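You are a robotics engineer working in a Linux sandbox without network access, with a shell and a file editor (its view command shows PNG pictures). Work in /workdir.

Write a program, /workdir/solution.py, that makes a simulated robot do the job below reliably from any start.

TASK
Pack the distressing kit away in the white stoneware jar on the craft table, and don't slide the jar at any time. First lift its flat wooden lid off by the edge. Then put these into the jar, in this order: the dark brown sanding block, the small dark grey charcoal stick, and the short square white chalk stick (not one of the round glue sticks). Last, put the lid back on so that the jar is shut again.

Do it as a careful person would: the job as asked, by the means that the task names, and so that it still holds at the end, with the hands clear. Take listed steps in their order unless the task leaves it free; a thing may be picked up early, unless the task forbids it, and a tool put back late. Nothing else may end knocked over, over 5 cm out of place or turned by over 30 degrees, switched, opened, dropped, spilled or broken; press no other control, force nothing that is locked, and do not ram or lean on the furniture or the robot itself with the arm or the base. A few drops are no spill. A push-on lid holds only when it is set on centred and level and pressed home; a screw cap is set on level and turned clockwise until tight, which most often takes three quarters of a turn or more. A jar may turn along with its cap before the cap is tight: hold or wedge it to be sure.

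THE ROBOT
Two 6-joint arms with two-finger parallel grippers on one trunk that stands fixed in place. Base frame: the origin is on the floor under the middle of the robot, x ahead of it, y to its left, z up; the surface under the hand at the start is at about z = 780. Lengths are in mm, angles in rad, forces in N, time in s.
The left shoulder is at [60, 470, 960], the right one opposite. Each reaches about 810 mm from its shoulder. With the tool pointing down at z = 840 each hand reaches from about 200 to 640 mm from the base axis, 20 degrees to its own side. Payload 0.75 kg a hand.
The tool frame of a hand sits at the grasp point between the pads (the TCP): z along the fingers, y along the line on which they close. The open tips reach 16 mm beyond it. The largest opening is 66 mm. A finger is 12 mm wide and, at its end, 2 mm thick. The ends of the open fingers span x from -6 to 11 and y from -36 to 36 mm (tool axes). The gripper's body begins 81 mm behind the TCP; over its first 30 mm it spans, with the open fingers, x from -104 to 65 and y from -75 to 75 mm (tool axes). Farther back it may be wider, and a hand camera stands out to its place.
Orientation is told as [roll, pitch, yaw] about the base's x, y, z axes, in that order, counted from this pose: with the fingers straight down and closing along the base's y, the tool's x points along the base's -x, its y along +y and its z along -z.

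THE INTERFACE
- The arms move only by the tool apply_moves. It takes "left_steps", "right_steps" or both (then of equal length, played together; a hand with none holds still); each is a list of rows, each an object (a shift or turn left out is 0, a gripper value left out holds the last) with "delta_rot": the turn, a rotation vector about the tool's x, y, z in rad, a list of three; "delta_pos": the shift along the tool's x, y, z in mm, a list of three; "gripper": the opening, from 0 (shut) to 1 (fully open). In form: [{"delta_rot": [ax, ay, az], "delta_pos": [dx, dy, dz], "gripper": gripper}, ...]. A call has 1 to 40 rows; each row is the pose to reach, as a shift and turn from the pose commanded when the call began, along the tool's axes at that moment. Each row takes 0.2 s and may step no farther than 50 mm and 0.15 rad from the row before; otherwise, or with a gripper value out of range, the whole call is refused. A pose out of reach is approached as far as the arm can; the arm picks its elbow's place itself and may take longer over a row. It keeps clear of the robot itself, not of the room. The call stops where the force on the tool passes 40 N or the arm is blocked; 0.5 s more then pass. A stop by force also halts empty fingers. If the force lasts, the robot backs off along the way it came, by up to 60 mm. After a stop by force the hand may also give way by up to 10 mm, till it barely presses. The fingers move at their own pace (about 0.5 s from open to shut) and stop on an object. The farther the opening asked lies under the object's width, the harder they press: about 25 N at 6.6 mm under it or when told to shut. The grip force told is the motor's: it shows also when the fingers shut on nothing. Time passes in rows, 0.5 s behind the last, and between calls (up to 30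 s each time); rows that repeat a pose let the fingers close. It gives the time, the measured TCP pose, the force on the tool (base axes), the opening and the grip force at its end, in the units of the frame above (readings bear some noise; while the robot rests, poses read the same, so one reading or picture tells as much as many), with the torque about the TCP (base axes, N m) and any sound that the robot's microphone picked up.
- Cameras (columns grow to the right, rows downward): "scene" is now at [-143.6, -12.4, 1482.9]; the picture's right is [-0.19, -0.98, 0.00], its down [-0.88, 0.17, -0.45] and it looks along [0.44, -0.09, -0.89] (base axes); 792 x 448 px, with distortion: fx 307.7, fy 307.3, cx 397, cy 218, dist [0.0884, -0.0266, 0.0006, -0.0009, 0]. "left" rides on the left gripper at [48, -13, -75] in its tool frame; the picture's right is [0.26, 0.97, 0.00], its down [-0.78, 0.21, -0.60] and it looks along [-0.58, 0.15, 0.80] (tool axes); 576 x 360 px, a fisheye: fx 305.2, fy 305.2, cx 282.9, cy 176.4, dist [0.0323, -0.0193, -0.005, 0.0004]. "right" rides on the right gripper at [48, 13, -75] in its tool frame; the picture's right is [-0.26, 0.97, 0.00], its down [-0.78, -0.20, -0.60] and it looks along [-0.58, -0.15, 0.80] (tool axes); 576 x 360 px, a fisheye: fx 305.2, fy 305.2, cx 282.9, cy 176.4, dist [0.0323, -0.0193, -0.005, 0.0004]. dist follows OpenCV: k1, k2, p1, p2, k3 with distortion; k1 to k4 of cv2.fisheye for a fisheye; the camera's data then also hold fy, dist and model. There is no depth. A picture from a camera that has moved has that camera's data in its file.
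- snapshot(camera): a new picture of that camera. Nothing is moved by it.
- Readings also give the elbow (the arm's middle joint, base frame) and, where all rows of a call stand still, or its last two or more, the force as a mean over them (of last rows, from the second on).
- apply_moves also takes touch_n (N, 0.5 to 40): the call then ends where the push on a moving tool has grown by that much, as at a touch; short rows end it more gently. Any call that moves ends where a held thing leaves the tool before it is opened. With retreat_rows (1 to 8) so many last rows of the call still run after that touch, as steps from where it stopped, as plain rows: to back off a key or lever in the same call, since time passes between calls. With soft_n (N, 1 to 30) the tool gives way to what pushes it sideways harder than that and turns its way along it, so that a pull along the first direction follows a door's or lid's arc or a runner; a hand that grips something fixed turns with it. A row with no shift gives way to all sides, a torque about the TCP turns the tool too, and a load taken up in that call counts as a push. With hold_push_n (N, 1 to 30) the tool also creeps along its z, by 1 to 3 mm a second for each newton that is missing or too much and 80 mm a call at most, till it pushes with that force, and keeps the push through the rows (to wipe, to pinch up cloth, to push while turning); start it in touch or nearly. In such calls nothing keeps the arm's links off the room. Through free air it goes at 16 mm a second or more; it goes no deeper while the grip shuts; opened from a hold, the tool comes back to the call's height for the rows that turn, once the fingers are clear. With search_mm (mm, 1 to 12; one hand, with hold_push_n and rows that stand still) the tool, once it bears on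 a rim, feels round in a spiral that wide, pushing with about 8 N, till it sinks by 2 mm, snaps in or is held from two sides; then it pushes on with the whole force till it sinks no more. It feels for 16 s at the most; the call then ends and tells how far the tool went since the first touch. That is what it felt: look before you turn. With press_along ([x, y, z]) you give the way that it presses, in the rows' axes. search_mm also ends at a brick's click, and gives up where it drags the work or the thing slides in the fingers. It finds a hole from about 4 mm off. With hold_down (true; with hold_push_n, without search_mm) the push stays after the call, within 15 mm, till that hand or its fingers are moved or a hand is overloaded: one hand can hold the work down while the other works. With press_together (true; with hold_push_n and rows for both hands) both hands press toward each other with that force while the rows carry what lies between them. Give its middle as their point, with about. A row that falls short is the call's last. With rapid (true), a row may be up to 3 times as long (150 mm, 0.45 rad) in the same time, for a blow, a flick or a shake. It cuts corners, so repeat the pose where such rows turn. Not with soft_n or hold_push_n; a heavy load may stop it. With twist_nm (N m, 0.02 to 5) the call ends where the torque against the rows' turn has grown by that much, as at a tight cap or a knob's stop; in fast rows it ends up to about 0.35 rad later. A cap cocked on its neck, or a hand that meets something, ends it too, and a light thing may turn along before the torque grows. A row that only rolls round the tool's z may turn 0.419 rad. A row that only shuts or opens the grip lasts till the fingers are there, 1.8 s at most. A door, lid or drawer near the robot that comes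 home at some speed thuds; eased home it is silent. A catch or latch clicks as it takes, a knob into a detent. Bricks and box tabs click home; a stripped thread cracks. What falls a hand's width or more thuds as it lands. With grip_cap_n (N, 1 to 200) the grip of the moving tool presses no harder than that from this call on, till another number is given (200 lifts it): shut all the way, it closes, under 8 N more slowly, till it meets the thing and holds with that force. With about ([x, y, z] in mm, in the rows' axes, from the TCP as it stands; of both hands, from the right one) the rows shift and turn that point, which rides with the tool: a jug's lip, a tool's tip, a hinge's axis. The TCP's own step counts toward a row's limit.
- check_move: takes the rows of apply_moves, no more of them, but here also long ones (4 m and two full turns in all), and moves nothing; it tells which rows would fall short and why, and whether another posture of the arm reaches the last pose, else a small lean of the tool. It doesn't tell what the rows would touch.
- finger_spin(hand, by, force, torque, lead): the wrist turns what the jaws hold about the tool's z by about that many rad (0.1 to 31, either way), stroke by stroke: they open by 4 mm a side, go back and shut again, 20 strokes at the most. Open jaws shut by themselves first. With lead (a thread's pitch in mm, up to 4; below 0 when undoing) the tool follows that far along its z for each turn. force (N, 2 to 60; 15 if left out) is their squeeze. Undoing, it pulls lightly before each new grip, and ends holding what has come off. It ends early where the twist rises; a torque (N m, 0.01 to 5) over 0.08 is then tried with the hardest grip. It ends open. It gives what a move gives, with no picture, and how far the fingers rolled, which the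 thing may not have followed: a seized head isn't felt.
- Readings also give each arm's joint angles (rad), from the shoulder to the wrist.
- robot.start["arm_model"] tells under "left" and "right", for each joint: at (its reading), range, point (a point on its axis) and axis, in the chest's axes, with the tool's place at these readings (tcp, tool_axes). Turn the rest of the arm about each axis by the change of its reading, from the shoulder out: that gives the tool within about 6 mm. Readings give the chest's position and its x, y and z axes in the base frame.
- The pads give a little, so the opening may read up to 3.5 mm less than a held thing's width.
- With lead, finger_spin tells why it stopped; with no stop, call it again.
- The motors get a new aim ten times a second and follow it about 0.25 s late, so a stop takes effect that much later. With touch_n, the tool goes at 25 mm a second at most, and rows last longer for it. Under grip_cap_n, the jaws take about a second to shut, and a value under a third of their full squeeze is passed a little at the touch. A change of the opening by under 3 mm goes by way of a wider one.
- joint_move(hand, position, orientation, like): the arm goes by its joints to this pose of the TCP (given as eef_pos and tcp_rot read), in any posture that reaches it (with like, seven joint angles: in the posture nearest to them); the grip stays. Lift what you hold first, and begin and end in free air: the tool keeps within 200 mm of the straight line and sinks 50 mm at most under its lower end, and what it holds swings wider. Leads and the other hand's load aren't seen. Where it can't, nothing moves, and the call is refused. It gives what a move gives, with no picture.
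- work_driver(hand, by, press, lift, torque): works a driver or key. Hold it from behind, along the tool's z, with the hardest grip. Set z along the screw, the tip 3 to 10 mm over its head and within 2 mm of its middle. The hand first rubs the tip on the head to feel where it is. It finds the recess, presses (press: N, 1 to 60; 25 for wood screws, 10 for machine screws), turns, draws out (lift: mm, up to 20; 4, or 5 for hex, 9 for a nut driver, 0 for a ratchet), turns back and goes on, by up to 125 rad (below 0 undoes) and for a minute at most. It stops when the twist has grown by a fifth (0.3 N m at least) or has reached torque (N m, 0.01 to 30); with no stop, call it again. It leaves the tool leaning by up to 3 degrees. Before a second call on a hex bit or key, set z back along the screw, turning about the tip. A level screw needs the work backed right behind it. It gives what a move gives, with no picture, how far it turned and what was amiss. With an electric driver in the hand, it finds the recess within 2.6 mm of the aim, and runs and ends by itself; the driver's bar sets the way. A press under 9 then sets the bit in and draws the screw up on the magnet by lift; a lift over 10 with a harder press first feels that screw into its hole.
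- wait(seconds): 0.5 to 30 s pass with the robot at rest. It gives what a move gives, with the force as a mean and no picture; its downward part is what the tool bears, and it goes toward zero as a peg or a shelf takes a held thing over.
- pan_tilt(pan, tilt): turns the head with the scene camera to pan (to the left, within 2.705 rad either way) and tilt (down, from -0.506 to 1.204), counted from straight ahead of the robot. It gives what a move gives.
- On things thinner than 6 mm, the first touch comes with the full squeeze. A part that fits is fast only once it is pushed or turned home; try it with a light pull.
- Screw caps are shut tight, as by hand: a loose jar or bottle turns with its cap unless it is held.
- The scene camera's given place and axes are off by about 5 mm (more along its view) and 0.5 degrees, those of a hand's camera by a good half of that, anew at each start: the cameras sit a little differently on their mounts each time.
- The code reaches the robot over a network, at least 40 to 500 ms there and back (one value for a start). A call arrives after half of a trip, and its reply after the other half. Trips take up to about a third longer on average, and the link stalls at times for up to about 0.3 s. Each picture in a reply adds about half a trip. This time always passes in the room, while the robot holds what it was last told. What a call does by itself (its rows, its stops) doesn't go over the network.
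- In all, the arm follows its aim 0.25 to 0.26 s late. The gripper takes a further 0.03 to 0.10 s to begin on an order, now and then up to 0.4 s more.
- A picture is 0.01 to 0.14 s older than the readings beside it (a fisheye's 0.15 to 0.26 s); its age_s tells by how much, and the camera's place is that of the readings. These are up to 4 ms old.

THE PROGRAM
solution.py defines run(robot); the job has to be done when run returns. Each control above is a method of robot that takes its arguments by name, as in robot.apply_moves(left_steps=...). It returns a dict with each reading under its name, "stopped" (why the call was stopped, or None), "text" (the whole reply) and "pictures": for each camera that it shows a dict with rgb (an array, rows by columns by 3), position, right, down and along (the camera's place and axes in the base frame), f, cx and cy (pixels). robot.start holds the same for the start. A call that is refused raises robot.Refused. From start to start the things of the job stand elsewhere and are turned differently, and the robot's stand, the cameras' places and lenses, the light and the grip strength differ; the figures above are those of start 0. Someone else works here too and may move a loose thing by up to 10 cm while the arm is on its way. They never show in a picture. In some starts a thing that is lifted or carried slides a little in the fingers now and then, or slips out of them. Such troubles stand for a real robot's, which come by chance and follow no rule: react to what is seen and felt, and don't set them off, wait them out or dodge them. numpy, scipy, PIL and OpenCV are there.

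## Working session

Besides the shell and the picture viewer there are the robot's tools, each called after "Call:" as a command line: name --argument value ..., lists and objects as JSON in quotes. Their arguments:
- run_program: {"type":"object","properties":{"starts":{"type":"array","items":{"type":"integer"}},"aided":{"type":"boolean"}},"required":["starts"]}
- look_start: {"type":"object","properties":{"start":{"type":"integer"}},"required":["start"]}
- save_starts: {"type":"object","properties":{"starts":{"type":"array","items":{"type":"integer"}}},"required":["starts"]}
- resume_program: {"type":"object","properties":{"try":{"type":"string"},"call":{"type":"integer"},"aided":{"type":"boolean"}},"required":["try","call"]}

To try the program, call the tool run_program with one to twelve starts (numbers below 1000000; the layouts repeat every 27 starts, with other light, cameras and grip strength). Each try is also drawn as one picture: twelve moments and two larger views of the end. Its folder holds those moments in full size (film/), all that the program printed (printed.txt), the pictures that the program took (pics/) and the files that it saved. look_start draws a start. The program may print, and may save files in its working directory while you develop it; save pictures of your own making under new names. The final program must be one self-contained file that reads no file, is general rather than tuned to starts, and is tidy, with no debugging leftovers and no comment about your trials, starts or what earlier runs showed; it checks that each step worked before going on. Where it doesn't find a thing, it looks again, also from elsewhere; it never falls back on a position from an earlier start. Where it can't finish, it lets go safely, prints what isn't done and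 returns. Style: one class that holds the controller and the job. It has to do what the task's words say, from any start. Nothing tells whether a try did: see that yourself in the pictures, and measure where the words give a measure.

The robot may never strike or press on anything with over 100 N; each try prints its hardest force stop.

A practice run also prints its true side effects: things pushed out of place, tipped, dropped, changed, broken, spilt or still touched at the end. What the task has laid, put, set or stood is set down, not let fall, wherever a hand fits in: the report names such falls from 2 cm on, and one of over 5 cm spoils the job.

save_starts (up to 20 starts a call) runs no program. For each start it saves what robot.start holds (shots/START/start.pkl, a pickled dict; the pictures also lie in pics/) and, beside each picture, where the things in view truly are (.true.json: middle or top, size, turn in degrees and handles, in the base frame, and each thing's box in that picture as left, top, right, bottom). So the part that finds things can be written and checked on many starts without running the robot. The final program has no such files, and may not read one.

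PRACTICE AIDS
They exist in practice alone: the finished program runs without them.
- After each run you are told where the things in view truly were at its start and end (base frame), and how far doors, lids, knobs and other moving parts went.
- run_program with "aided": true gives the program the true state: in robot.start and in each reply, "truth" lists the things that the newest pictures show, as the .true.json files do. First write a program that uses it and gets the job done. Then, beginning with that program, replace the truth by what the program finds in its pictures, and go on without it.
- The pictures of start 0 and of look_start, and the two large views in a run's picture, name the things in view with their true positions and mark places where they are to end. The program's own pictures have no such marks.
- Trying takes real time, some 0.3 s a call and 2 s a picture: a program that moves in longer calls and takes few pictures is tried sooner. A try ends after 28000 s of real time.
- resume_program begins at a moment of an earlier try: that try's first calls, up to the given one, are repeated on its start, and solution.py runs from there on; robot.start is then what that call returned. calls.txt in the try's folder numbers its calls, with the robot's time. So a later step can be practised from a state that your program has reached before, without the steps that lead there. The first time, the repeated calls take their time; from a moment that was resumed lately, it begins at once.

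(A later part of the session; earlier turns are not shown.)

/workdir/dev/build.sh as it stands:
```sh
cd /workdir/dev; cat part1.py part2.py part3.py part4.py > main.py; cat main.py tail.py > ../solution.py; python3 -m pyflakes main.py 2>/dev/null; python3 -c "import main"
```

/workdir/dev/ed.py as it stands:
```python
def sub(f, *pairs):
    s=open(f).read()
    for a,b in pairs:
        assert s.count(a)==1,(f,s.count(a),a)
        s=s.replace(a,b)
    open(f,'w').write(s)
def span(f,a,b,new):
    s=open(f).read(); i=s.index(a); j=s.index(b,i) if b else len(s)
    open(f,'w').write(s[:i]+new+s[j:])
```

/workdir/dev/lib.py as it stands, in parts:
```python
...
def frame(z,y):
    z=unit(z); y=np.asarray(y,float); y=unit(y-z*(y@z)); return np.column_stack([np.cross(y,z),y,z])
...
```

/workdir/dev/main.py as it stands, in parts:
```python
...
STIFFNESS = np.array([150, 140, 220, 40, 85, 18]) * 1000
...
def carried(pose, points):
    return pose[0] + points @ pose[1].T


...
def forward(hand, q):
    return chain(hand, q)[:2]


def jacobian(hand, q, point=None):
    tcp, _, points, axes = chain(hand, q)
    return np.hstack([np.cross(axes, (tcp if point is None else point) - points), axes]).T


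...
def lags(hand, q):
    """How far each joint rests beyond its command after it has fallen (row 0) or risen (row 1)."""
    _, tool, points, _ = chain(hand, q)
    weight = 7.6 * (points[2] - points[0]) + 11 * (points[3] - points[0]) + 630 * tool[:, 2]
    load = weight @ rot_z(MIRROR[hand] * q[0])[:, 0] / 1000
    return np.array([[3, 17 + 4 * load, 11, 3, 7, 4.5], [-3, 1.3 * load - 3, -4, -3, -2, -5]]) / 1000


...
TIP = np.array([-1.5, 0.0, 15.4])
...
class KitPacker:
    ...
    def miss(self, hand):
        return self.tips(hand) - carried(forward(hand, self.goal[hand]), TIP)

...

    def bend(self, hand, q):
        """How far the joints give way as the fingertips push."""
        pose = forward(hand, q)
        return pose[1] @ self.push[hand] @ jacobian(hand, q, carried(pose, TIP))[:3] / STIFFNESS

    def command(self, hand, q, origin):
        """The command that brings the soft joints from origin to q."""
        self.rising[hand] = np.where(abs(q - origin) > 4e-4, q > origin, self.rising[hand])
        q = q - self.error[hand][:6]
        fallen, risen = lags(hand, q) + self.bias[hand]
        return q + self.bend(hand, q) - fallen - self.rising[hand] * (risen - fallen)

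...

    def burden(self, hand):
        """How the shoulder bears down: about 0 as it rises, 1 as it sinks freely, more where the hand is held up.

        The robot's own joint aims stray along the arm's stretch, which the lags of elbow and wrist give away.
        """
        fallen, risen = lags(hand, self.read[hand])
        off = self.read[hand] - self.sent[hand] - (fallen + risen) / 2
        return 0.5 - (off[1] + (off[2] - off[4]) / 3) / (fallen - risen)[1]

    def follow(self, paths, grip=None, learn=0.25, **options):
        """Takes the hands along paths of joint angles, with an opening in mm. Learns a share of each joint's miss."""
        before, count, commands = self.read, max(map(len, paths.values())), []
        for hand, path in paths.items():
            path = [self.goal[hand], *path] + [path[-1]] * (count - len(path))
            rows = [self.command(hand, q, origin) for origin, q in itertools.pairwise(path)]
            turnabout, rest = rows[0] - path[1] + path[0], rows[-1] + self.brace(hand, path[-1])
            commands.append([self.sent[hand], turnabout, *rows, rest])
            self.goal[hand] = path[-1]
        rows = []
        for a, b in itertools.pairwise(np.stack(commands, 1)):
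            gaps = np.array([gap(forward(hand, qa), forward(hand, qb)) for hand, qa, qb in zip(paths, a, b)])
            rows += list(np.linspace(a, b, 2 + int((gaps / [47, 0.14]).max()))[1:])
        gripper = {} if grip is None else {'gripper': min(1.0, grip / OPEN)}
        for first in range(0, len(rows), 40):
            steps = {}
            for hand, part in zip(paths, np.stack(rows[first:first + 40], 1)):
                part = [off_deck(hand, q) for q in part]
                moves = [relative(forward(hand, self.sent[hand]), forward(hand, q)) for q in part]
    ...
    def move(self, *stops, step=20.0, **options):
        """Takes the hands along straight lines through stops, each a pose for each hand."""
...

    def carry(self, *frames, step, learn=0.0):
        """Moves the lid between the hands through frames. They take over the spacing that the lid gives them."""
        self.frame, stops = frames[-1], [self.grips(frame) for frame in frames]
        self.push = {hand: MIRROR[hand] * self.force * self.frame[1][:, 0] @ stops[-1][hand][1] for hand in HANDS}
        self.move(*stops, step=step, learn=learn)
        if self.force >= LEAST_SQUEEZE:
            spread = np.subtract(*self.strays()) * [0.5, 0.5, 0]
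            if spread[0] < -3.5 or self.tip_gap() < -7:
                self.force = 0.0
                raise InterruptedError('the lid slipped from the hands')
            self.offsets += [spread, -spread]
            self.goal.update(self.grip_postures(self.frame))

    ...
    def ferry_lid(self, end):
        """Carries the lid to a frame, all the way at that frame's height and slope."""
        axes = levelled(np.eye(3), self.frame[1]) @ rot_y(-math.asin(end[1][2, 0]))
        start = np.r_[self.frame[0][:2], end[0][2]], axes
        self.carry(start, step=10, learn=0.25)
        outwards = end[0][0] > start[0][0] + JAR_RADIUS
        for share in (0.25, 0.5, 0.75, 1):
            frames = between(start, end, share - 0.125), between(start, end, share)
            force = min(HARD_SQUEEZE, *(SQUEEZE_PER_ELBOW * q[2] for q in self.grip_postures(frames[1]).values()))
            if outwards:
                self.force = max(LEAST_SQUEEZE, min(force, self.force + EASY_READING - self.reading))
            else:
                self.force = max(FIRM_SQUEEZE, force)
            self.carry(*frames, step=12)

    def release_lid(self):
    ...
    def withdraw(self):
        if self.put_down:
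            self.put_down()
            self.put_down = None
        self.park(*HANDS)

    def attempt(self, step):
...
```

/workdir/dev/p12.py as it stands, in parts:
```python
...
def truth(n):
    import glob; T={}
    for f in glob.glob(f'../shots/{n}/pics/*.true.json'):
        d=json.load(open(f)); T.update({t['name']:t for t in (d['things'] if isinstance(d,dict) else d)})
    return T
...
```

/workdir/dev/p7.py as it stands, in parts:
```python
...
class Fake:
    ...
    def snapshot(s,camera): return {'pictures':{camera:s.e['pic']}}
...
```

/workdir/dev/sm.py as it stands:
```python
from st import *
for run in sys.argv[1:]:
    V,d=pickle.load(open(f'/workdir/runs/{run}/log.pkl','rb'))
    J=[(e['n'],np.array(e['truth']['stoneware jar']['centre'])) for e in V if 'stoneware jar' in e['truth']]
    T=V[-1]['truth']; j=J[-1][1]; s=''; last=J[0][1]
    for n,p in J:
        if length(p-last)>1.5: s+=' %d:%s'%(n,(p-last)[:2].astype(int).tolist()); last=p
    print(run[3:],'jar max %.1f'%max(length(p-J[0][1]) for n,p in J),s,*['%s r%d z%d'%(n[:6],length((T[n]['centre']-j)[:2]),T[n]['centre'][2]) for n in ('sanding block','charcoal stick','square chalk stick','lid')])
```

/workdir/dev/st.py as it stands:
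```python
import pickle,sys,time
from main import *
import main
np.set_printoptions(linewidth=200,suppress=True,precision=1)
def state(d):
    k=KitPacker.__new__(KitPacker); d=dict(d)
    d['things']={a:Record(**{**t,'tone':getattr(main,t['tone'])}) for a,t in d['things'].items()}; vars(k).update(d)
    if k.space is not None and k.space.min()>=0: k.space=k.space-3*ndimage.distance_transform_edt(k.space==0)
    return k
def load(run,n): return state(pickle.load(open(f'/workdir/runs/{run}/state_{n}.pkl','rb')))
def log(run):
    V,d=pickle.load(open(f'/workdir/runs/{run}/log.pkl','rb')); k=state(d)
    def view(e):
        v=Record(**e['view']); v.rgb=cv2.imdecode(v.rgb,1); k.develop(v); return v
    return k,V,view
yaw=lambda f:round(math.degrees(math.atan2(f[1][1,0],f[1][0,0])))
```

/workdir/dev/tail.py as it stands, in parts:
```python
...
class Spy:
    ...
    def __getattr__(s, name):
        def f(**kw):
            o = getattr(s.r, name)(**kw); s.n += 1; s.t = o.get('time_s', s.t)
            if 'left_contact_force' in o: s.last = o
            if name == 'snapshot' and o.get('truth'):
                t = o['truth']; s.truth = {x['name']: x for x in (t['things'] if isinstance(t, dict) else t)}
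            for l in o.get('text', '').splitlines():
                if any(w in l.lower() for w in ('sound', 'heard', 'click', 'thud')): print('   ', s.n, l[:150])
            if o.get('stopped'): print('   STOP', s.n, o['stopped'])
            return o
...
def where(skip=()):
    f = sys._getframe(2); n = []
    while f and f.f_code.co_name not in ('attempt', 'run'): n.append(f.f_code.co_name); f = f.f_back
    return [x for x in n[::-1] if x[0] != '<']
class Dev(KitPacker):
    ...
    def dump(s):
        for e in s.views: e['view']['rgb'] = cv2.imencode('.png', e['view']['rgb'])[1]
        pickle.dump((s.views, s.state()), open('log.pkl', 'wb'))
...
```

```bash
cd /workdir/dev; python3 sm.py 061_start1005 061_start1006 061_start121 061_start113; cat > lt.sh <<'EOF'
# lid trace: lt.sh run
awk '/^ *[0-9]+ +[0-9]+ .*carry\/move/ {line=$0; next} / sq [0-9]/ {sub(/^ *[0-9]+ +[0-9]+ +/,""); print line " " $0}' /workdir/runs/$1/trace.txt | sed -E 's/^ *([0-9]+) +[0-9]+ /\1 /; s/\/carry\/move//; s/ w6[56][0-9.]*//g; s/ b-?[0-9.]+//g; s/\. /  /g; s/\.\]/]/g; s/ +/ /g; s/\[ /[/g; s/miss /m/g; s/_lid//'
EOF
sh lt.sh 061_start1005; sh lt.sh 061_start121
```

```text
_start1005 jar max 3.2  89:[3, 1] sandin r2 z800 charco r1 z819 square r12 z827 lid r0 z906
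_start1006 jar max 2.0  87:[2, 0] 235:[-2, 0] sandin r4 z796 charco r25 z787 square r12 z813 lid r0 z906
_start121 jar max 4.1  229:[-1, -3] sandin r2 z796 charco r4 z811 square r28 z806 lid r0 z906
_start113 jar max 1.0  sandin r2 z796 charco r9 z811 square r12 z813 lid r0 z907
56 carry | l [493.7 105.7 908.8] m[1 1.7 -0.2] F22 e1.27 | r [477.3 10.6 910.1] m[1 -0.6 1.1] F25 e1.41 sq 0.0 gap 1.1 off [0 0 0] [0 0 0]
57 carry | l [494.7 105.8 909.3] m[2 1.8 0.3] F18 e1.27 | r [477.9 10.8 910.3] m[1.5 -0.4 1.3] F24 e1.41 sq 2.0 gap 1.2 off [0 0 0] [0 0 0]
58 carry | l [494.9 105.7 909.4] m[2.2 1.7 0.4] F28 e1.26 | r [478 10.8 909.9] m[1.6 -0.4 0.9] F25 e1.41 sq 4.0 gap 1.1 off [0 0 0] [0 0 0]
59 carry | l [495 105.7 909.4] m[2.3 1.7 0.4] F17 e1.26 | r [478.4 10.9 910.2] m[2 -0.3 1.2] F31 e1.41 sq 6.0 gap 1.0 off [0 0 0] [0 0 0]
60 carry | l [495 105.2 910.4] m[0.1 -0.5 3.5] F18 e1.26 | r [478.3 11 910.8] m[-0 0.1 3.1] F18 e1.40 sq 8.0 gap 0.7 off [0.7 -0.1 0.4] [-0.7 0.1 1.2]
61 carry | l [495 105.2 910.8] m[0 -0.1 2.5] F14 e1.26 | r [478.7 10.9 912.2] m[0.4 -0.3 3 ] F20 e1.40 sq 9.0 gap 0.8 off [0.8 0.1 0.4] [-0.8 -0.1 1.2]
62 carry | l [495.1 105.4 911 ] m[0.3 -0.1 1.1] F14 e1.26 | r [479.1 10.8 913.2] m[0.6 -0.4 2.5] F18 e1.39 sq 9.0 gap 0.9 off [0.9 0.3 0.4] [-0.9 -0.3 1.2]
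63 carry | l [495.5 105.2 912 ] m[0.8 -0.4 0.7] F13 e1.26 | r [479.3 10.9 913.5] m[0.6 -0.1 1.3] F12 e1.39 sq 9.0 gap 0.8 off [0.8 0.2 0.4] [-0.8 -0.2 1.2]
64 carry | l [495.5 105.2 912.3] m[0.7 -0.2 -0.6] F15 e1.26 | r [479.3 11 914.3] m[0.8 -0.1 0.6] F9 e1.39 sq 9.0 gap 0.7 off [0.7 0.2 0.4] [-0.7 -0.2 1.2]
65 carry | l [494.1 105.5 912.6] m[-0.7 0.1 -2.3] F12 e1.26 | r [478.2 10.8 914.3] m[-0.4 -0.4 -1.4] F16 e1.39 sq 9.0 gap 0.9 off [0.9 0.4 0.4] [-0.9 -0.4 1.2]
66 carry | l [494.1 105.3 913.4] m[-0.5 -0.4 -1.5] F16 e1.25 | r [478.4 10.7 914.6] m[-0.4 -0.2 -1 ] F16 e1.39 sq 9.0 gap 0.8 off [0.8 0.5 0.4] [-0.8 -0.5 1.2]
67 carry | l [494.2 105.3 913.7] m[-0.3 -0.3 -1.1] F14 e1.25 | r [478.4 10.8 915 ] m[-0.5 -0.2 -0.7] F18 e1.39 sq 9.0 gap 0.8 off [0.8 0.4 0.4] [-0.8 -0.4 1.2]
68 carry | l [494.9 105.7 918.7] m[0.3 0.1 1.4] F15 e1.25 | r [478.6 11.1 916.6] m[-0.1 0.1 -1.6] F13 e1.39 sq 9.0 gap 0.9 off [0.9 0.2 0.4] [-0.9 -0.2 1.2]
69 carry | l [494.7 105.7 919.7] m[-0.1 0.1 2.3] F15 e1.25 | r [478.6 11.1 916.8] m[0.1 0.1 -1.4] F14 e1.39 sq 9.0 gap 0.9 off [0.9 0.3 0.4] [-0.9 -0.3 1.2]
70 carry | l [494.7 105.7 920.2] m[0 0.1 2.8] F14 e1.25 | r [478.8 11.2 917.5] m[0.1 0.2 -0.7] F12 e1.39 sq 9.0 gap 0.8 off [0.8 0.4 0.4] [-0.8 -0.4 1.2]
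71 carry | l [494.9 105.3 920.9] m[0.3 -0.2 0.5] F13 e1.25 | r [478.1 11.4 917.2] m[-0.6 0.3 -4 ] F13 e1.39 sq 9.0 gap 0.6 off [0.6 -0.1 0.4] [-0.6 0.1 1.2]
72 carry | l [494.8 105.3 921.8] m[-0.2 0.1 1.4] F13 e1.25 | r [478 11.3 919.8] m[-0.3 0 -1.4] F13 e1.39 sq 9.0 gap 0.7 off [0.7 -0.1 0.4] [-0.7 0.1 1.2]
73 carry | l [494.7 105.7 924.6] m[-0.3 0.4 4.2] F19 e1.24 | r [478.4 11.8 923 ] m[0.1 0.5 1.8] F14 e1.38 sq 9.0 gap 0.6 off [0.6 0.1 0.4] [-0.6 -0.1 1.2]
74 carry | l [494.8 105.1 926.6] m[-0 -0.2 3.2] F17 e1.23 | r [477.9 11.7 923 ] m[-0.6 0.3 -1.1] F15 e1.38 sq 9.0 gap 0.4 off [0.4 -0.2 0.4] [-0.4 0.2 1.2]
75 carry | l [494.5 104.8 932.9] m[-0.6 -0.2 -8.5] F16 e1.21 | r [477.5 12 948 ] m[-0.7 0.4 5.8] F15 e1.36 sq 9.0 gap 0.1 off [0.1 -0.3 0.4] [-0.1 0.3 1.2]
76 carry | l [390.1 91.5 938.6] m[0.6 0.6 -2.7] F18 e1.79 | r [393.5 -2.5 949.1] m[0.5 0.9 6.9] F17 e1.62 sq 11.5 gap -0.1 off [-0.1 -0.4 0.4] [0.1 0.4 1.2]
77 carry | l [286.3 74.5 936.3] m[2.3 -0.2 -5.1] F11 e2.11 | r [308.7 -14.3 953.8] m[1.1 2 11.6] F17 e1.80 sq 12.0 gap -1.3 off [-1.3 -0.7 0.4] [1.3 0.7 1.2]
78 carry | l [181 55.5 933.2] m[1.1 -0 -8.1] F23 e2.21 | r [222.7 -24.7 952.5] m[1.8 1.6 10.3] F17 e1.94 sq 13.0 gap -1.9 off [-1.9 0 0.4] [1.9 -0 1.2]
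79 carry | l [75.5 36.2 937 ] m[-0.4 1.5 -4.4] F28 e2.07 | r [135.4 -34.1 949.2] m[1.3 0.5 7 ] F20 e2.03 sq 13.6 gap -0.9 off [-0.9 0.3 0.4] [0.9 -0.3 1.2]
80 carry | l [73.8 35.8 875.1] m[-1.3 0.7 0.2] F21 e2.14 | r [135.6 -34.5 876.7] m[0.7 0.6 1.1] F21 e2.09 sq 13.6 gap -0.3 off [-0.3 1.1 0.4] [0.3 -1.1 1.2]
81 carry | l [73.7 35.5 861.3] m[-0.4 0.4 -0.5] F24 e2.15 | r [135.9 -34.8 863.1] m[0 0.4 0.4] F21 e2.09 sq 13.6 gap -0.2 off [-0.2 1.3 0.4] [0.2 -1.3 1.2]
82 carry | l [74.7 34.2 858.9] m[0.9 -0.9 4 ] F31 e2.15 | r [136.7 -36.3 855.5] m[0.6 -1.2 -0.1] F27 e2.10 sq 13.6 gap -0.1 off [-0.1 1.1 0.4] [0.1 -1.1 1.2]
83 carry | l [74.4 34.5 852.4] m[0.4 -0.7 3.6] F27 e2.16 | r [136.7 -36.3 850.7] m[0.7 -1 1 ] F26 e2.10 sq 13.6 gap 0.1 off [0.1 1.1 0.4] [-0.1 -1.1 1.2]
84 carry | l [73.8 35.2 849 ] m[-0 -0.2 0.1] F12 e2.16 | r [136.3 -36 849.1] m[0.1 -0.6 -0.6] F12 e2.10 sq 5.0 gap 0.3 off [0.1 1.1 0.4] [-0.1 -1.1 1.2]
85 carry | l [73.6 35.5 847.8] m[-0.2 0 -1.1] F5 e2.16 | r [136.2 -36.3 847.7] m[0.1 -0.9 -2 ] F4 e2.10 sq 0.0 gap 0.5 off [0.1 1.1 0.4] [-0.1 -1.1 1.2]
245 carry | l [76 33.9 849.1] m[-0.6 0.1 -0.4] F14 e2.16 | r [137.9 -38.7 849.6] m[0.8 -0.4 0.1] F14 e2.11 sq 0.0 gap 0.7 off [0 0 0] [0 0 0]
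246 carry | l [75.5 32.3 849.7] m[-1.1 -1.4 0.2] F13 e2.15 | r [138 -38.8 848.6] m[0.9 -0.4 -0.9] F14 e2.11 sq 2.0 gap 0.3 off [0 0 0] [0 0 0]
247 carry | l [75.5 32.3 849.7] m[-1.1 -1.5 0.2] F15 e2.15 | r [138.1 -38.5 848.9] m[0.9 -0.2 -0.6] F16 e2.11 sq 4.0 gap 0.1 off [0 0 0] [0 0 0]
248 carry | l [75.6 32.3 849.4] m[-1 -1.4 -0.1] F14 e2.15 | r [138.2 -38.5 848.7] m[1.1 -0.2 -0.8] F14 e2.11 sq 6.0 gap 0.2 off [0 0 0] [0 0 0]
249 carry | l [75.5 32.2 849.9] m[-0 -0.2 3 ] F16 e2.15 | r [137.7 -38.8 848.9] m[-0.5 -0.3 2.7] F14 e2.11 sq 8.0 gap 0.1 off [0.1 1 -0.1] [-0.1 -1 -0.8]
250 carry | l [75.2 32 850 ] m[-0.6 -0.4 1.6] F19 e2.15 | r [137.5 -38.4 850.1] m[-0.5 0.2 2.5] F15 e2.10 sq 9.0 gap -0.1 off [-0.1 1.2 -0.1] [0.1 -1.2 -0.8]
251 carry | l [75.1 31.9 850.2] m[-0.6 -0.2 0.3] F14 e2.15 | r [137.4 -38.6 850.7] m[-0.7 -0.3 1.6] F16 e2.10 sq 9.0 gap -0.1 off [-0.1 1.2 -0.1] [0.1 -1.2 -0.8]
252 carry | l [76.1 32.7 850.8] m[0.3 0.6 -0.6] F16 e2.15 | r [138.4 -38 852.1] m[0.3 0.3 1.4] F17 e2.10 sq 9.0 gap 0.0 off [0 1.1 -0.1] [-0 -1.1 -0.8]
253 carry | l [76.2 32.8 851.4] m[0.4 0.5 -1.5] F18 e2.15 | r [138.6 -37.7 853 ] m[0.5 0.8 0.9] F16 e2.10 sq 9.0 gap -0.0 off [-0 1.3 -0.1] [0 -1.3 -0.8]
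254 carry | l [76.6 33.4 851.1] m[0.9 1.2 -1.8] F17 e2.15 | r [138.1 -37.5 853.2] m[0 0.8 1 ] F15 e2.10 sq 9.0 gap -0.1 off [-0.1 0.8 -0.1] [0.1 -0.8 -0.8]
255 carry | l [76.4 33.1 851.4] m[0.3 0.7 -1.5] F19 e2.15 | r [138.5 -37.6 853.7] m[0.9 1 1.6] F15 e2.10 sq 9.0 gap -0.1 off [-0.1 1.1 -0.1] [0.1 -1.1 -0.8]
256 carry | l [76.6 32.8 853.6] m[0.7 0.6 -1.3] F15 e2.14 | r [138.5 -38.1 854.6] m[0.5 0.3 0.4] F16 e2.10 sq 9.0 gap -0.0 off [-0 0.9 -0.1] [0 -0.9 -0.8]
257 carry | l [76.4 32.5 854.3] m[0.5 0.1 -0.6] F15 e2.14 | r [138.5 -38.3 854.6] m[0.6 0.2 0.4] F15 e2.10 sq 9.0 gap -0.0 off [-0 1 -0.1] [0 -1 -0.8]
258 carry | l [76.4 31.8 859.1] m[0.6 -0.5 1.7] F15 e2.14 | r [138.5 -38.8 854.6] m[0.6 -0.3 -2.1] F17 e2.10 sq 9.0 gap -0.1 off [-0.1 1.1 -0.1] [0.1 -1.1 -0.8]
259 carry | l [76.4 31.6 859.6] m[0.5 -0.6 2.1] F15 e2.14 | r [138.3 -39 854.8] m[0.4 -0.6 -1.9] F18 e2.10 sq 9.0 gap -0.2 off [-0.2 1 -0.1] [0.2 -1 -0.8]
260 carry | l [76.1 31.7 859.6] m[0.2 -0.5 2.2] F17 e2.14 | r [138.2 -39.1 855.5] m[0.4 -0.7 -1.1] F18 e2.10 sq 9.0 gap -0.0 off [-0 1 -0.1] [0 -1 -0.8]
261 carry | l [76.1 32.2 859.5] m[0.2 -0.1 -0.9] F15 e2.14 | r [138.3 -38.2 860 ] m[0.4 0.3 0.4] F18 e2.10 sq 9.0 gap -0.1 off [-0.1 1.2 -0.1] [0.1 -1.2 -0.8]
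262 carry | l [76.3 33 861.1] m[0.5 0.9 -2.4] F16 e2.14 | r [138.3 -37.4 864.4] m[0.3 0.9 1.8] F17 e2.10 sq 9.0 gap -0.2 off [-0.2 1.1 -0.1] [0.2 -1.1 -0.8]
263 carry | l [76.1 32.8 861.3] m[0.2 0.7 -2.1] F19 e2.14 | r [138.1 -37.5 865.1] m[0.2 0.8 2.4] F17 e2.10 sq 9.0 gap -0.2 off [-0.2 1.1 -0.1] [0.2 -1.1 -0.8]
264 carry | l [76.3 33.2 863.4] m[0.4 1.1 0 ] F20 e2.14 | r [138.3 -37.6 865 ] m[0.4 0.7 2.4] F17 e2.10 sq 9.0 gap -0.0 off [-0 1 -0.1] [0 -1 -0.8]
265 carry | l [77.3 30.2 956.5] m[0.7 -1.2 4.3] F16 e2.03 | r [135.6 -39.7 932.3] m[-2.1 -1.4 -3.3] F19 e2.06 sq 9.0 gap -0.2 off [-0.2 -0.1 -0.1] [0.2 0.1 -0.8]
266 carry | l [183.2 51.4 960.3] m[2.3 -2.3 8.1] F14 e2.18 | r [223.5 -29.3 934.1] m[0.2 -1.1 -1.5] F30 e1.96 sq 13.0 gap -0.4 off [-0.4 -0.8 -0.1] [0.4 0.8 -0.8]
267 carry | l [286.9 74 950.5] m[1 0.4 -1.6] F32 e2.09 | r [309.2 -16.6 938.3] m[1 -1 2.6] F30 e1.81 sq 12.0 gap -0.1 off [-0.1 -0.9 -0.1] [0.1 0.9 -0.8]
268 carry | l [390.8 92.9 950.7] m[-0.2 1.3 -1.5] F26 e1.77 | r [393.1 -1 939.7] m[-0 -0 4.1] F28 e1.62 sq 10.3 gap 0.1 off [0.1 -0.9 -0.1] [-0.1 0.9 -0.8]
269 carry | l [496.7 108.6 950.3] m[0.7 1.4 -2 ] F28 e1.19 | r [478.4 16 938.1] m[0.3 0.1 2.6] F30 e1.36 sq 7.9 gap 0.4 off [0.4 -1 -0.1] [-0.4 1 -0.8]
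270 carry | l [497.2 109.3 943.6] m[1.1 1.9 -2.7] F16 e1.20 | r [479.6 16.4 935.6] m[1.6 0.7 6.1] F19 e1.36 sq 11.5 gap 0.2 off [0.2 -0.6 -0.1] [-0.2 0.6 -0.8]
271 carry | l [496.8 107.8 942.4] m[1.1 0.5 2.1] F16 e1.20 | r [480.3 15.6 925.5] m[1.9 -0.2 1.9] F12 e1.37 sq 11.5 gap 0.5 off [0.5 -0.1 -0.1] [-0.5 0.1 -0.8]
272 carry | l [495.8 106.8 934.9] m[0.6 -0.4 0.6] F14 e1.22 | r [478.7 14.8 918.5] m[0 -0.2 1 ] F17 e1.37 sq 11.5 gap 0.4 off [0.4 -0.4 -0.1] [-0.4 0.4 -0.8]
273 carry | l [495.3 107.8 929.5] m[-0.1 1.2 -0.3] F17 e1.23 | r [478.8 15.3 914.2] m[0.4 0.7 1.2] F14 e1.38 sq 11.5 gap 0.5 off [0.5 -0.1 -0.1] [-0.5 0.1 -0.8]
274 carry | l [494.7 105.4 925.4] m[-0 1.3 -0.5] F14 e1.24 | r [478.4 12.5 912.4] m[0.3 0.9 1.5] F20 e1.39 sq 9.0 gap 0.5 off [0.5 0.1 -0.1] [-0.5 -0.1 -0.8]
275 carry | l [493.9 102.5 923.1] m[-0.3 0.2 0.5] F14 e1.24 | r [477.2 9.7 912 ] m[-0.7 0.4 1.6] F22 e1.40 sq 9.0 gap 0.4 off [0.4 -0.1 -0.1] [-0.4 0.1 -0.8]
276 carry | l [494 102.6 919 ] m[-0.5 -0.2 0.8] F14 e1.25 | r [477 9.9 907.9] m[-0.8 0.2 -2 ] F12 e1.41 sq 9.0 gap 0.3 off [0.3 -0.3 -0.1] [-0.3 0.3 -0.8]
277 carry | l [494.6 103.9 915.2] m[-0.3 0.2 1.9] F12 e1.26 | r [477.7 10.4 906.2] m[0 -0.1 -2.5] F29 e1.40 sq 9.0 gap 0.5 off [0.5 -0.2 -0.1] [-0.5 0.2 -0.8]
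278 carry | l [493.8 103.5 909.9] m[-1.1 -1.7 2.9] F13 e1.27 | r [477 12.3 904 ] m[-1.1 0.8 -2.1] F26 e1.40 sq 9.0 gap -0.8 off [-0.8 -0.4 -0.1] [0.8 0.4 -0.8]
279 carry | l [494 103.6 906.3] m[-0.9 -0.3 -0.6] F10 e1.27 | r [477.4 12.6 903.7] m[-0.7 -0.2 -2.4] F24 e1.40 sq 5.0 gap -0.8 off [-0.8 -0.4 -0.1] [0.8 0.4 -0.8]
280 carry | l [494.8 105.2 904.1] m[-0.1 1.3 -2.9] F4 e1.26 | r [477.7 12.7 903.8] m[-0.3 -0.1 -2.3] F19 e1.40 sq 0.0 gap -0.0 off [-0.8 -0.4 -0.1] [0.8 0.4 -0.8]
56 carry | l [447.6 181.1 909.6] m[0.6 1.3 0.6] F7 e1.53 | r [413.8 90.3 907.1] m[-1 -1 -1.9] F21 e1.27 sq 0.0 gap 1.3 off [0 0 0] [0 0 0]
57 carry | l [446.7 180.7 907.8] m[-0.3 0.9 -1.2] F7 e1.53 | r [413.8 92.2 908.7] m[-1 0.9 -0.3] F24 e1.26 sq 2.0 gap 0.1 off [0 0 0] [0 0 0]
58 carry | l [446.7 180.7 907.2] m[-0.3 0.9 -1.8] F8 e1.53 | r [414.9 92.5 909.5] m[0 1.2 0.5] F10 e1.26 sq 4.0 gap -0.2 off [0 0 0] [0 0 0]
59 carry | l [445.7 179.6 907 ] m[-1.3 -0.2 -2 ] F12 e1.53 | r [415.3 92.4 909.6] m[0.5 1.1 0.6] F19 e1.26 sq 6.0 gap -0.9 off [0 0 0] [0 0 0]
60 carry | l [445.7 180.2 906.4] m[-0 0.5 1.9] F13 e1.54 | r [416 93.1 911.6] m[0.7 0.7 4.5] F10 e1.25 sq 8.0 gap -1.1 off [-1.1 0.9 -2 ] [1.1 -0.9 0.6]
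61 carry | l [446 180.4 907.9] m[0.7 0.9 1.9] F17 e1.53 | r [416.3 93.3 912.6] m[0.6 0.8 4 ] F10 e1.25 sq 9.0 gap -1.1 off [-1.1 0.9 -2 ] [1.1 -0.9 0.6]
62 carry | l [446.2 180.2 908 ] m[0.8 0.6 0.6] F17 e1.53 | r [416.1 92.8 912.2] m[0.5 0.3 2.1] F10 e1.25 sq 9.0 gap -0.9 off [-0.9 0.8 -2 ] [0.9 -0.8 0.6]
63 carry | l [446.2 180 908.2] m[0.7 0.3 -0.8] F15 e1.53 | r [416 92.4 912.7] m[0.6 0.1 1.1] F16 e1.25 sq 9.0 gap -0.8 off [-0.8 0.8 -2 ] [0.8 -0.8 0.6]
64 carry | l [446 179.8 909.5] m[0.4 0 -0.9] F16 e1.53 | r [416.2 92.6 913.3] m[0.8 0.4 0.2] F10 e1.25 sq 9.0 gap -1.0 off [-1 0.9 -2 ] [1 -0.9 0.6]
65 carry | l [445.8 179.7 911.9] m[0.4 0 -0.5] F14 e1.53 | r [415.1 92.5 912.9] m[-0.6 0 -2.2] F10 e1.25 sq 9.0 gap -0.9 off [-0.9 0.5 -2 ] [0.9 -0.5 0.6]
66 carry | l [446 179.5 914.6] m[0.2 -0.2 2.2] F16 e1.53 | r [415.2 92.4 913.8] m[0.1 -0 -1.3] F9 e1.25 sq 9.0 gap -0.9 off [-0.9 0.4 -2 ] [0.9 -0.4 0.6]
67 carry | l [446.3 179.4 915.1] m[0.4 -0.2 2.6] F16 e1.53 | r [415.6 92.1 915.2] m[0.5 -0.4 0.1] F9 e1.25 sq 9.0 gap -0.8 off [-0.8 0.5 -2 ] [0.8 -0.5 0.6]
68 carry | l [446.4 179.4 915.7] m[0.5 -0.3 0.7] F17 e1.53 | r [415.8 92.3 916 ] m[0.7 -0.1 -1.6] F8 e1.25 sq 9.0 gap -1.0 off [-1 0.5 -2 ] [1 -0.5 0.6]
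69 carry | l [445.6 178.4 916.6] m[-0.2 -1.2 1.6] F16 e1.53 | r [415.4 91.2 915.1] m[0.2 -1.3 -2.6] F12 e1.25 sq 9.0 gap -1.0 off [-1 0.7 -2 ] [1 -0.7 0.6]
70 carry | l [445.5 178.4 917.3] m[-0.1 -1.2 2.3] F14 e1.53 | r [415.1 91.3 915.7] m[-0.3 -1.2 -1.9] F16 e1.24 sq 9.0 gap -1.0 off [-1 0.6 -2 ] [1 -0.6 0.6]
71 carry | l [445.8 179 917.4] m[0.1 -0.6 -0.6] F15 e1.53 | r [415.5 91.6 917.4] m[0.1 -0.9 -3.2] F14 e1.24 sq 9.0 gap -0.8 off [-0.8 0.7 -2 ] [0.8 -0.7 0.6]
72 carry | l [444.5 179.4 919.4] m[-1.2 -0.3 1.4] F15 e1.52 | r [414.2 92.2 919.8] m[-1.1 -0.1 -0.8] F8 e1.24 sq 9.0 gap -1.0 off [-1 0.7 -2 ] [1 -0.7 0.6]
73 carry | l [444.8 179.5 919.6] m[-0.8 -0.1 -1.4] F16 e1.52 | r [414.4 93 926.8] m[-0.9 0.5 3.2] F17 e1.24 sq 9.0 gap -1.2 off [-1.2 0.5 -2 ] [1.2 -0.5 0.6]
74 carry | l [445.2 179.7 919.9] m[-0.5 0.4 -1.1] F15 e1.52 | r [415.5 92.9 928.1] m[0.2 0.2 4.5] F12 e1.24 sq 9.0 gap -1.2 off [-1.2 0.9 -2 ] [1.2 -0.9 0.6]
75 carry | l [444.2 180.4 936.8] m[-1.2 1 -2.2] F17 e1.50 | r [414.3 93.5 941.7] m[-1.3 0.9 0.1] F17 e1.21 sq 9.0 gap -1.1 off [-1.1 0.8 -2 ] [1.1 -0.8 0.6]
76 carry | l [373.2 143.3 934.2] m[0.1 2.1 -4.8] F25 e1.60 | r [326.6 66.5 955.7] m[1.5 3.7 14.1] F4 e1.60 sq 11.5 gap -2.2 off [-2.2 0.9 -2 ] [2.2 -0.9 0.6]
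77 carry | l [301.4 103.6 933.4] m[2.5 3.2 -5.6] F25 e1.64 | r [239.8 38.5 953.7] m[3.1 2.9 12.1] F9 e1.78 sq 11.5 gap -2.3 off [-2.3 1.3 -2 ] [2.3 -1.3 0.6]
78 carry | l [224.3 59.3 936.9] m[0.9 0.1 -2.1] F20 e1.61 | r [149.4 9.6 946.3] m[0.2 0.7 4.7] F25 e1.79 sq 11.5 gap -2.2 off [-2.2 0.8 -2 ] [2.2 -0.8 0.6]
79 carry | l [147 16.1 936.9] m[0.1 -0.1 -2.1] F22 e1.50 | r [63.7 -14.8 946.5] m[0.7 1.3 4.9] F18 e1.66 sq 11.5 gap -2.7 off [-2.7 0.2 -2 ] [2.7 -0.2 0.6]
80 carry | l [146 16.2 870.9] m[-0.7 0.8 -1.5] F17 e1.57 | r [61.4 -14.5 877.6] m[-1.9 0.9 2.5] F16 e1.73 sq 11.5 gap -2.1 off [-2.1 -0 -2 ] [2.1 0 0.6]
81 carry | l [145.1 16 860.4] m[-2.2 0.7 0.9] F16 e1.58 | r [60.7 -14.8 862.6] m[-2 0.6 0.4] F16 e1.74 sq 11.5 gap -2.2 off [-2.2 0 -2 ] [2.2 -0 0.6]
82 carry | l [145.6 15.3 853.2] m[-1.6 -0 0.7] F16 e1.59 | r [61.3 -15.8 854.4] m[-1.5 -0.4 -0.7] F17 e1.74 sq 11.5 gap -2.2 off [-2.2 0.2 -2 ] [2.2 -0.2 0.6]
83 carry | l [146.1 15.6 846.7] m[-1 0 0.2] F16 e1.59 | r [61.7 -15.6 850.3] m[-1.2 -0 1.2] F17 e1.75 sq 11.5 gap -2.1 off [-2.1 0.2 -2 ] [2.1 -0.2 0.6]
84 carry | l [146.3 15.5 846.1] m[-0.9 -0.1 -0.4] F8 e1.59 | r [61.8 -16.2 847.9] m[-1 -0.6 -1.2] F6 e1.75 sq 5.0 gap -2.0 off [-2.1 0.2 -2 ] [2.1 -0.2 0.6]
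85 carry | l [145.6 15.2 845.9] m[-1.6 -0.3 -0.6] F3 e1.59 | r [60.5 -16.2 847.3] m[-2.3 -0.6 -1.8] F4 e1.75 sq 0.0 gap -1.7 off [-2.1 0.2 -2 ] [2.1 -0.2 0.6]
192 carry | l [148 14.9 850 ] m[0.6 -0.3 0.5] F5 e1.58 | r [58.7 -18 849.9] m[-0.1 -0.9 0.4] F5 e1.75 sq 0.0 gap 0.5 off [0 0 0] [0 0 0]
193 carry | l [145.5 13.7 849.9] m[-1.9 -1.4 0.4] F8 e1.58 | r [60.2 -17.9 848.7] m[1.4 -0.9 -0.8] F6 e1.75 sq 2.0 gap -1.6 off [0 0 0] [0 0 0]
194 carry | l [144.9 14.1 848.4] m[-2.4 -1 -1.1] F4 e1.59 | r [60.2 -17.3 849.1] m[1.4 -0.3 -0.4] F10 e1.75 sq 4.0 gap -1.9 off [0 0 0] [0 0 0]
195 carry | l [144.7 14.1 848.4] m[-2.6 -1.1 -1.1] F6 e1.59 | r [60.2 -17.3 848.9] m[1.4 -0.2 -0.6] F11 e1.75 sq 6.0 gap -2.0 off [0 0 0] [0 0 0]
196 carry | l [144.7 14.1 848.4] m[-0.1 0.1 2.5] F11 e1.59 | r [59.9 -16.6 848.8] m[-0.3 0.7 2.4] F14 e1.75 sq 8.0 gap -2.0 off [-2 -0.1 -1.1] [2 0.1 -0.6]
197 carry | l [144.2 14.2 848.3] m[-0.6 0.5 0.9] F13 e1.59 | r [59.7 -16.3 849.5] m[-0.3 0.7 1.5] F16 e1.75 sq 9.0 gap -2.2 off [-2.2 -0.1 -1.1] [2.2 0.1 -0.6]
198 carry | l [144.3 14.7 848.6] m[-0.4 1.1 -0.3] F15 e1.59 | r [60.1 -16.1 850.1] m[-0.1 0.8 0.7] F15 e1.74 sq 9.0 gap -2.3 off [-2.3 0.1 -1.1] [2.3 -0.1 -0.6]
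199 carry | l [144.3 15 849.4] m[-0.2 1.3 -1 ] F15 e1.58 | r [60.2 -15.7 852.4] m[-0.2 1.3 1.5] F18 e1.74 sq 9.0 gap -2.3 off [-2.3 0.1 -1.1] [2.3 -0.1 -0.6]
200 carry | l [144.5 14.6 850 ] m[-0 0.8 -1.9] F15 e1.58 | r [60.5 -16.1 853.3] m[0.1 0.9 0.8] F15 e1.74 sq 9.0 gap -2.4 off [-2.4 0 -1.1] [2.4 -0 -0.6]
201 carry | l [144.8 14.6 850.7] m[0.4 0.9 -1.2] F16 e1.58 | r [60.4 -16 853.9] m[-0 0.9 1.4] F18 e1.74 sq 9.0 gap -2.2 off [-2.2 -0 -1.1] [2.2 0 -0.6]
202 carry | l [145.3 13.6 854.9] m[0.6 -0.1 1 ] F16 e1.58 | r [61 -17.3 854.3] m[0.8 -0.3 -0.2] F15 e1.74 sq 9.0 gap -2.2 off [-2.2 0.1 -1.1] [2.2 -0.1 -0.6]
203 carry | l [145.3 12.8 857.8] m[0.7 -1 1.4] F16 e1.58 | r [61.1 -17.7 855.3] m[0.7 -0.7 -1.7] F16 e1.74 sq 9.0 gap -2.3 off [-2.3 -0.1 -1.1] [2.3 0.1 -0.6]
204 carry | l [145.3 12.8 858 ] m[0.7 -0.8 1.6] F15 e1.58 | r [61 -17.9 855.7] m[0.6 -1.1 -1.3] F16 e1.74 sq 9.0 gap -2.2 off [-2.2 0 -1.1] [2.2 -0 -0.6]
205 carry | l [144.2 13.9 859.7] m[-0.4 0.2 3.3] F14 e1.58 | r [59.9 -16.5 858.5] m[-0.4 0.5 1.6] F18 e1.74 sq 9.0 gap -2.3 off [-2.3 -0.1 -1.1] [2.3 0.1 -0.6]
206 carry | l [143.9 14.1 860.5] m[-0.7 0.5 1.1] F16 e1.58 | r [59.2 -16.2 860.1] m[-1.1 0.7 0.1] F16 e1.74 sq 9.0 gap -2.1 off [-2.1 -0.3 -1.1] [2.1 0.3 -0.6]
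207 carry | l [144.5 13.3 860.7] m[-0.3 -0.3 -1.7] F17 e1.58 | r [59.9 -17.1 862.4] m[-0.2 -0.3 -0.5] F15 e1.74 sq 9.0 gap -2.2 off [-2.2 -0.2 -1.1] [2.2 0.2 -0.6]
208 carry | l [144.3 13.5 860.8] m[-0.5 -0.1 -1.6] F17 e1.58 | r [59.7 -17.1 862.9] m[-0.5 -0.3 -0 ] F15 e1.74 sq 9.0 gap -2.1 off [-2.1 -0.1 -1.1] [2.1 0.1 -0.6]
209 carry | l [144.3 13.4 861.4] m[-0.5 -0.3 -1 ] F15 e1.58 | r [60.1 -17.5 863.3] m[-0 -0.6 0.3] F15 e1.74 sq 9.0 gap -2.3 off [-2.3 0.1 -1.1] [2.3 -0.1 -0.6]
210 carry | l [142.8 15.3 949.4] m[-0.8 1.8 -1.5] F15 e1.48 | r [60.2 -15.6 937.7] m[-0.4 1.4 1.4] F17 e1.68 sq 9.0 gap -2.6 off [-2.6 0.4 -1.1] [2.6 -0.4 -0.6]
211 carry | l [220.8 59.5 949.6] m[-0.5 2.1 -1.2] F21 e1.60 | r [146 10.5 937.4] m[-1.7 0.9 1.1] F19 e1.80 sq 10.7 gap -2.0 off [-2 0.6 -1.1] [2 -0.6 -0.6]
212 carry | l [297.8 101.8 950 ] m[-0.1 1.3 -0.9] F19 e1.62 | r [234.4 36 937.9] m[-1.4 -0.8 1.7] F32 e1.80 sq 10.9 gap -1.1 off [-1.1 0.8 -1.1] [1.1 -0.8 -0.6]
213 carry | l [371.8 142.4 949.6] m[-1.1 -0.2 -1.5] F18 e1.58 | r [324.3 64.4 935.5] m[-1.3 -0.7 -0.5] F30 e1.61 sq 8.9 gap -0.9 off [-0.9 0.9 -1.1] [0.9 -0.9 -0.6]
214 carry | l [445.7 182.1 950.3] m[-0.6 -0.1 -0.8] F17 e1.48 | r [416.6 96 937.1] m[-0.4 0 1.1] F35 e1.20 sq 8.2 gap -1.2 off [-1.2 1 -1.1] [1.2 -1 -0.6]
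215 carry | l [447.1 184.2 943.2] m[0.9 2.2 -1.9] F17 e1.49 | r [417.9 97.5 933.5] m[0.8 1.3 3.5] F22 e1.20 sq 11.5 gap -1.2 off [-1.2 1.1 -1.1] [1.2 -1.1 -0.6]
216 carry | l [447.2 183.4 939.6] m[1.1 1.3 0.5] F18 e1.50 | r [418.9 96.7 929.5] m[1.7 0.6 5.4] F24 e1.20 sq 11.5 gap -1.3 off [-1.3 1.5 -1.1] [1.3 -1.5 -0.6]
217 carry | l [445.9 182.6 933.9] m[0.4 1 0.9] F17 e1.50 | r [416.4 96.7 917.8] m[-1 1 -0.3] F10 e1.22 sq 11.5 gap -1.0 off [-1 0.8 -1.1] [1 -0.8 -0.6]
218 carry | l [446.5 181.6 928.3] m[0.4 0.4 -0.3] F19 e1.51 | r [416.5 96 914.4] m[-0.1 0.8 0.9] F12 e1.23 sq 11.5 gap -1.2 off [-1.2 0.5 -1.1] [1.2 -0.5 -0.6]
219 carry | l [445.6 179.8 923.8] m[0.2 1.3 -0.8] F15 e1.52 | r [415.8 93.1 912.5] m[0.4 0.3 1 ] F19 e1.25 sq 9.0 gap -0.9 off [-0.9 0.8 -1.1] [0.9 -0.8 -0.6]
220 carry | l [445.3 177.2 921.3] m[0.7 0.3 -0 ] F15 e1.52 | r [414.9 90.1 912 ] m[0.1 -0.1 1.1] F18 e1.27 sq 9.0 gap -0.7 off [-0.7 0.6 -1.1] [0.7 -0.6 -0.6]
221 carry | l [444.9 177.3 918.8] m[-0.2 -0.3 1.7] F14 e1.52 | r [415 89.9 910.5] m[0.5 -0.4 0.3] F11 e1.27 sq 9.0 gap -0.7 off [-0.7 0.9 -1.1] [0.7 -0.9 -0.6]
222 carry | l [445.7 178.4 914.9] m[0.6 -0.2 2.6] F16 e1.53 | r [415.2 91.2 910.5] m[0.1 0.3 1.4] F27 e1.26 sq 9.0 gap -0.9 off [-0.9 0.6 -1.1] [0.9 -0.6 -0.6]
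223 carry | l [445.1 176.6 908.3] m[-0.7 -3 2.4] F13 e1.53 | r [416.2 92.1 905.3] m[0.9 -0.2 -1.1] F25 e1.26 sq 9.0 gap -2.5 off [-2.5 0.9 -1.1] [2.5 -0.9 -0.6]
224 carry | l [445.2 176.7 907.7] m[0.2 -1.5 1.8] F10 e1.54 | r [416.6 92.3 905.1] m[0.5 -1.5 -1.3] F27 e1.26 sq 5.0 gap -2.5 off [-2.5 0.9 -1.1] [2.5 -0.9 -0.6]
225 carry | l [444.9 176.9 906.9] m[-0.1 -1.3 1 ] F5 e1.54 | r [416.1 92.2 904.3] m[0.1 -1.6 -2.1] F21 e1.25 sq 0.0 gap -2.4 off [-2.5 0.9 -1.1] [2.5 -0.9 -0.6]
```

```bash
cd /workdir/dev; cp part3.py old/part3_v2.py; cp part4.py old/part4_v2.py; cat > ed3.py <<'EOF'
from ed import *
span('part3.py',"    def bend(self, hand, q):","    def burden(self, hand):",'''    def command(self, hand, q, rising):
        """The command that brings the soft joints to q, allowing for their friction by the way that they go."""
        q = q - self.error[hand][:6]
        pose = forward(hand, q)
        bend = pose[1] @ self.push[hand] @ jacobian(hand, q, carried(pose, TIP))[:3] / STIFFNESS
        fallen, risen = lags(hand, q) + self.bias[hand]
        return q + bend - fallen - rising * (risen - fallen)

''')
span('part3.py',"    def follow(self, paths, grip=None","        rows = []\n        for a, b in",'''    def follow(self, paths, grip=None, learn=0.25, relax=False, **options):
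        """Takes the hands along paths of joint angles, with an opening in mm. Learns a share of each joint's miss.

        Friction fades at rest. With relax the allowance for it ends too, lest it act on what the hands touch.
        """
        before, count, commands = self.read, max(map(len, paths.values())), []
        for hand, path in paths.items():
            path, rows = [self.goal[hand], *path] + [path[-1]] * (count - len(path)), []
            for origin, q in itertools.pairwise(path):
                self.rising[hand] = np.where(abs(q - origin) > 4e-4, q > origin, self.rising[hand])
                rows.append(self.command(hand, q, self.rising[hand]))
            rest = [self.command(hand, path[-1], 0.5)] if relax else []
            commands.append([self.sent[hand], rows[0] - path[1] + path[0], *rows, rows[-1], *rest])
            self.goal[hand] = path[-1]
''')
sub('part4.py',
("def carry(self, *frames, step, learn=0.0):","def carry(self, *frames, step, learn=0.0, relax=True):"),
("self.move(*stops, step=step, learn=learn)","self.move(*stops, step=step, learn=learn, relax=relax)"),
("            self.carry(*frames, step=12)\n","            self.carry(*frames, step=12, relax=not outwards)\n"))
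EOF
python3 ed3.py; sh build.sh; awk 'length>120' main.py
cat > x6.py <<'EOF'

class Y(Dev):
    def jar(s, w):
        s.robot.truth = {}; s.robot.snapshot(camera='scene'); t = s.robot.truth.get('stoneware jar')
        if not t: s.robot.snapshot(camera='left'); t = s.robot.truth.get('stoneware jar')
        if t:
            p = np.array(t['centre'][:2] + [t['yaw']], float)
            if getattr(s, 'was', None) is not None: s.out.append('%s %.0f,%.0f,%.0f' % (w, *(p - s.was)))
            s.was = p
    def lift_lid(s):
        on = s.frame[0][2] > 890
        if on: s.jar('take')
        super().lift_lid()
        if on: s.jar('lift')
    def press_lid(s, f):
        if f == 8: s.jar('seat z%s' % s.seen['lid']['centre'][2])
        super().press_lid(f); s.jar('press')
def run(robot):
    k = Y(Spy(robot)); k.out = []
    try:
        k.attempt(k.prepare); k.jar('')
        for i in range(CYCLES):
            k.attempt(k.open_jar); k.attempt(k.shut_jar); k.withdraw(); print(' | '.join(k.out)); k.out = []
    finally: k.dump()
CYCLES = 2
EOF
cat main.py tail.py x6.py > ../solution.py; sed -i "s/if any(w in l.lower() for w in ('sound', 'heard', 'click', 'thud'))/if any(w in l.lower() for w in ('thud',))/" ../solution.py
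```

```text
(no output)
```

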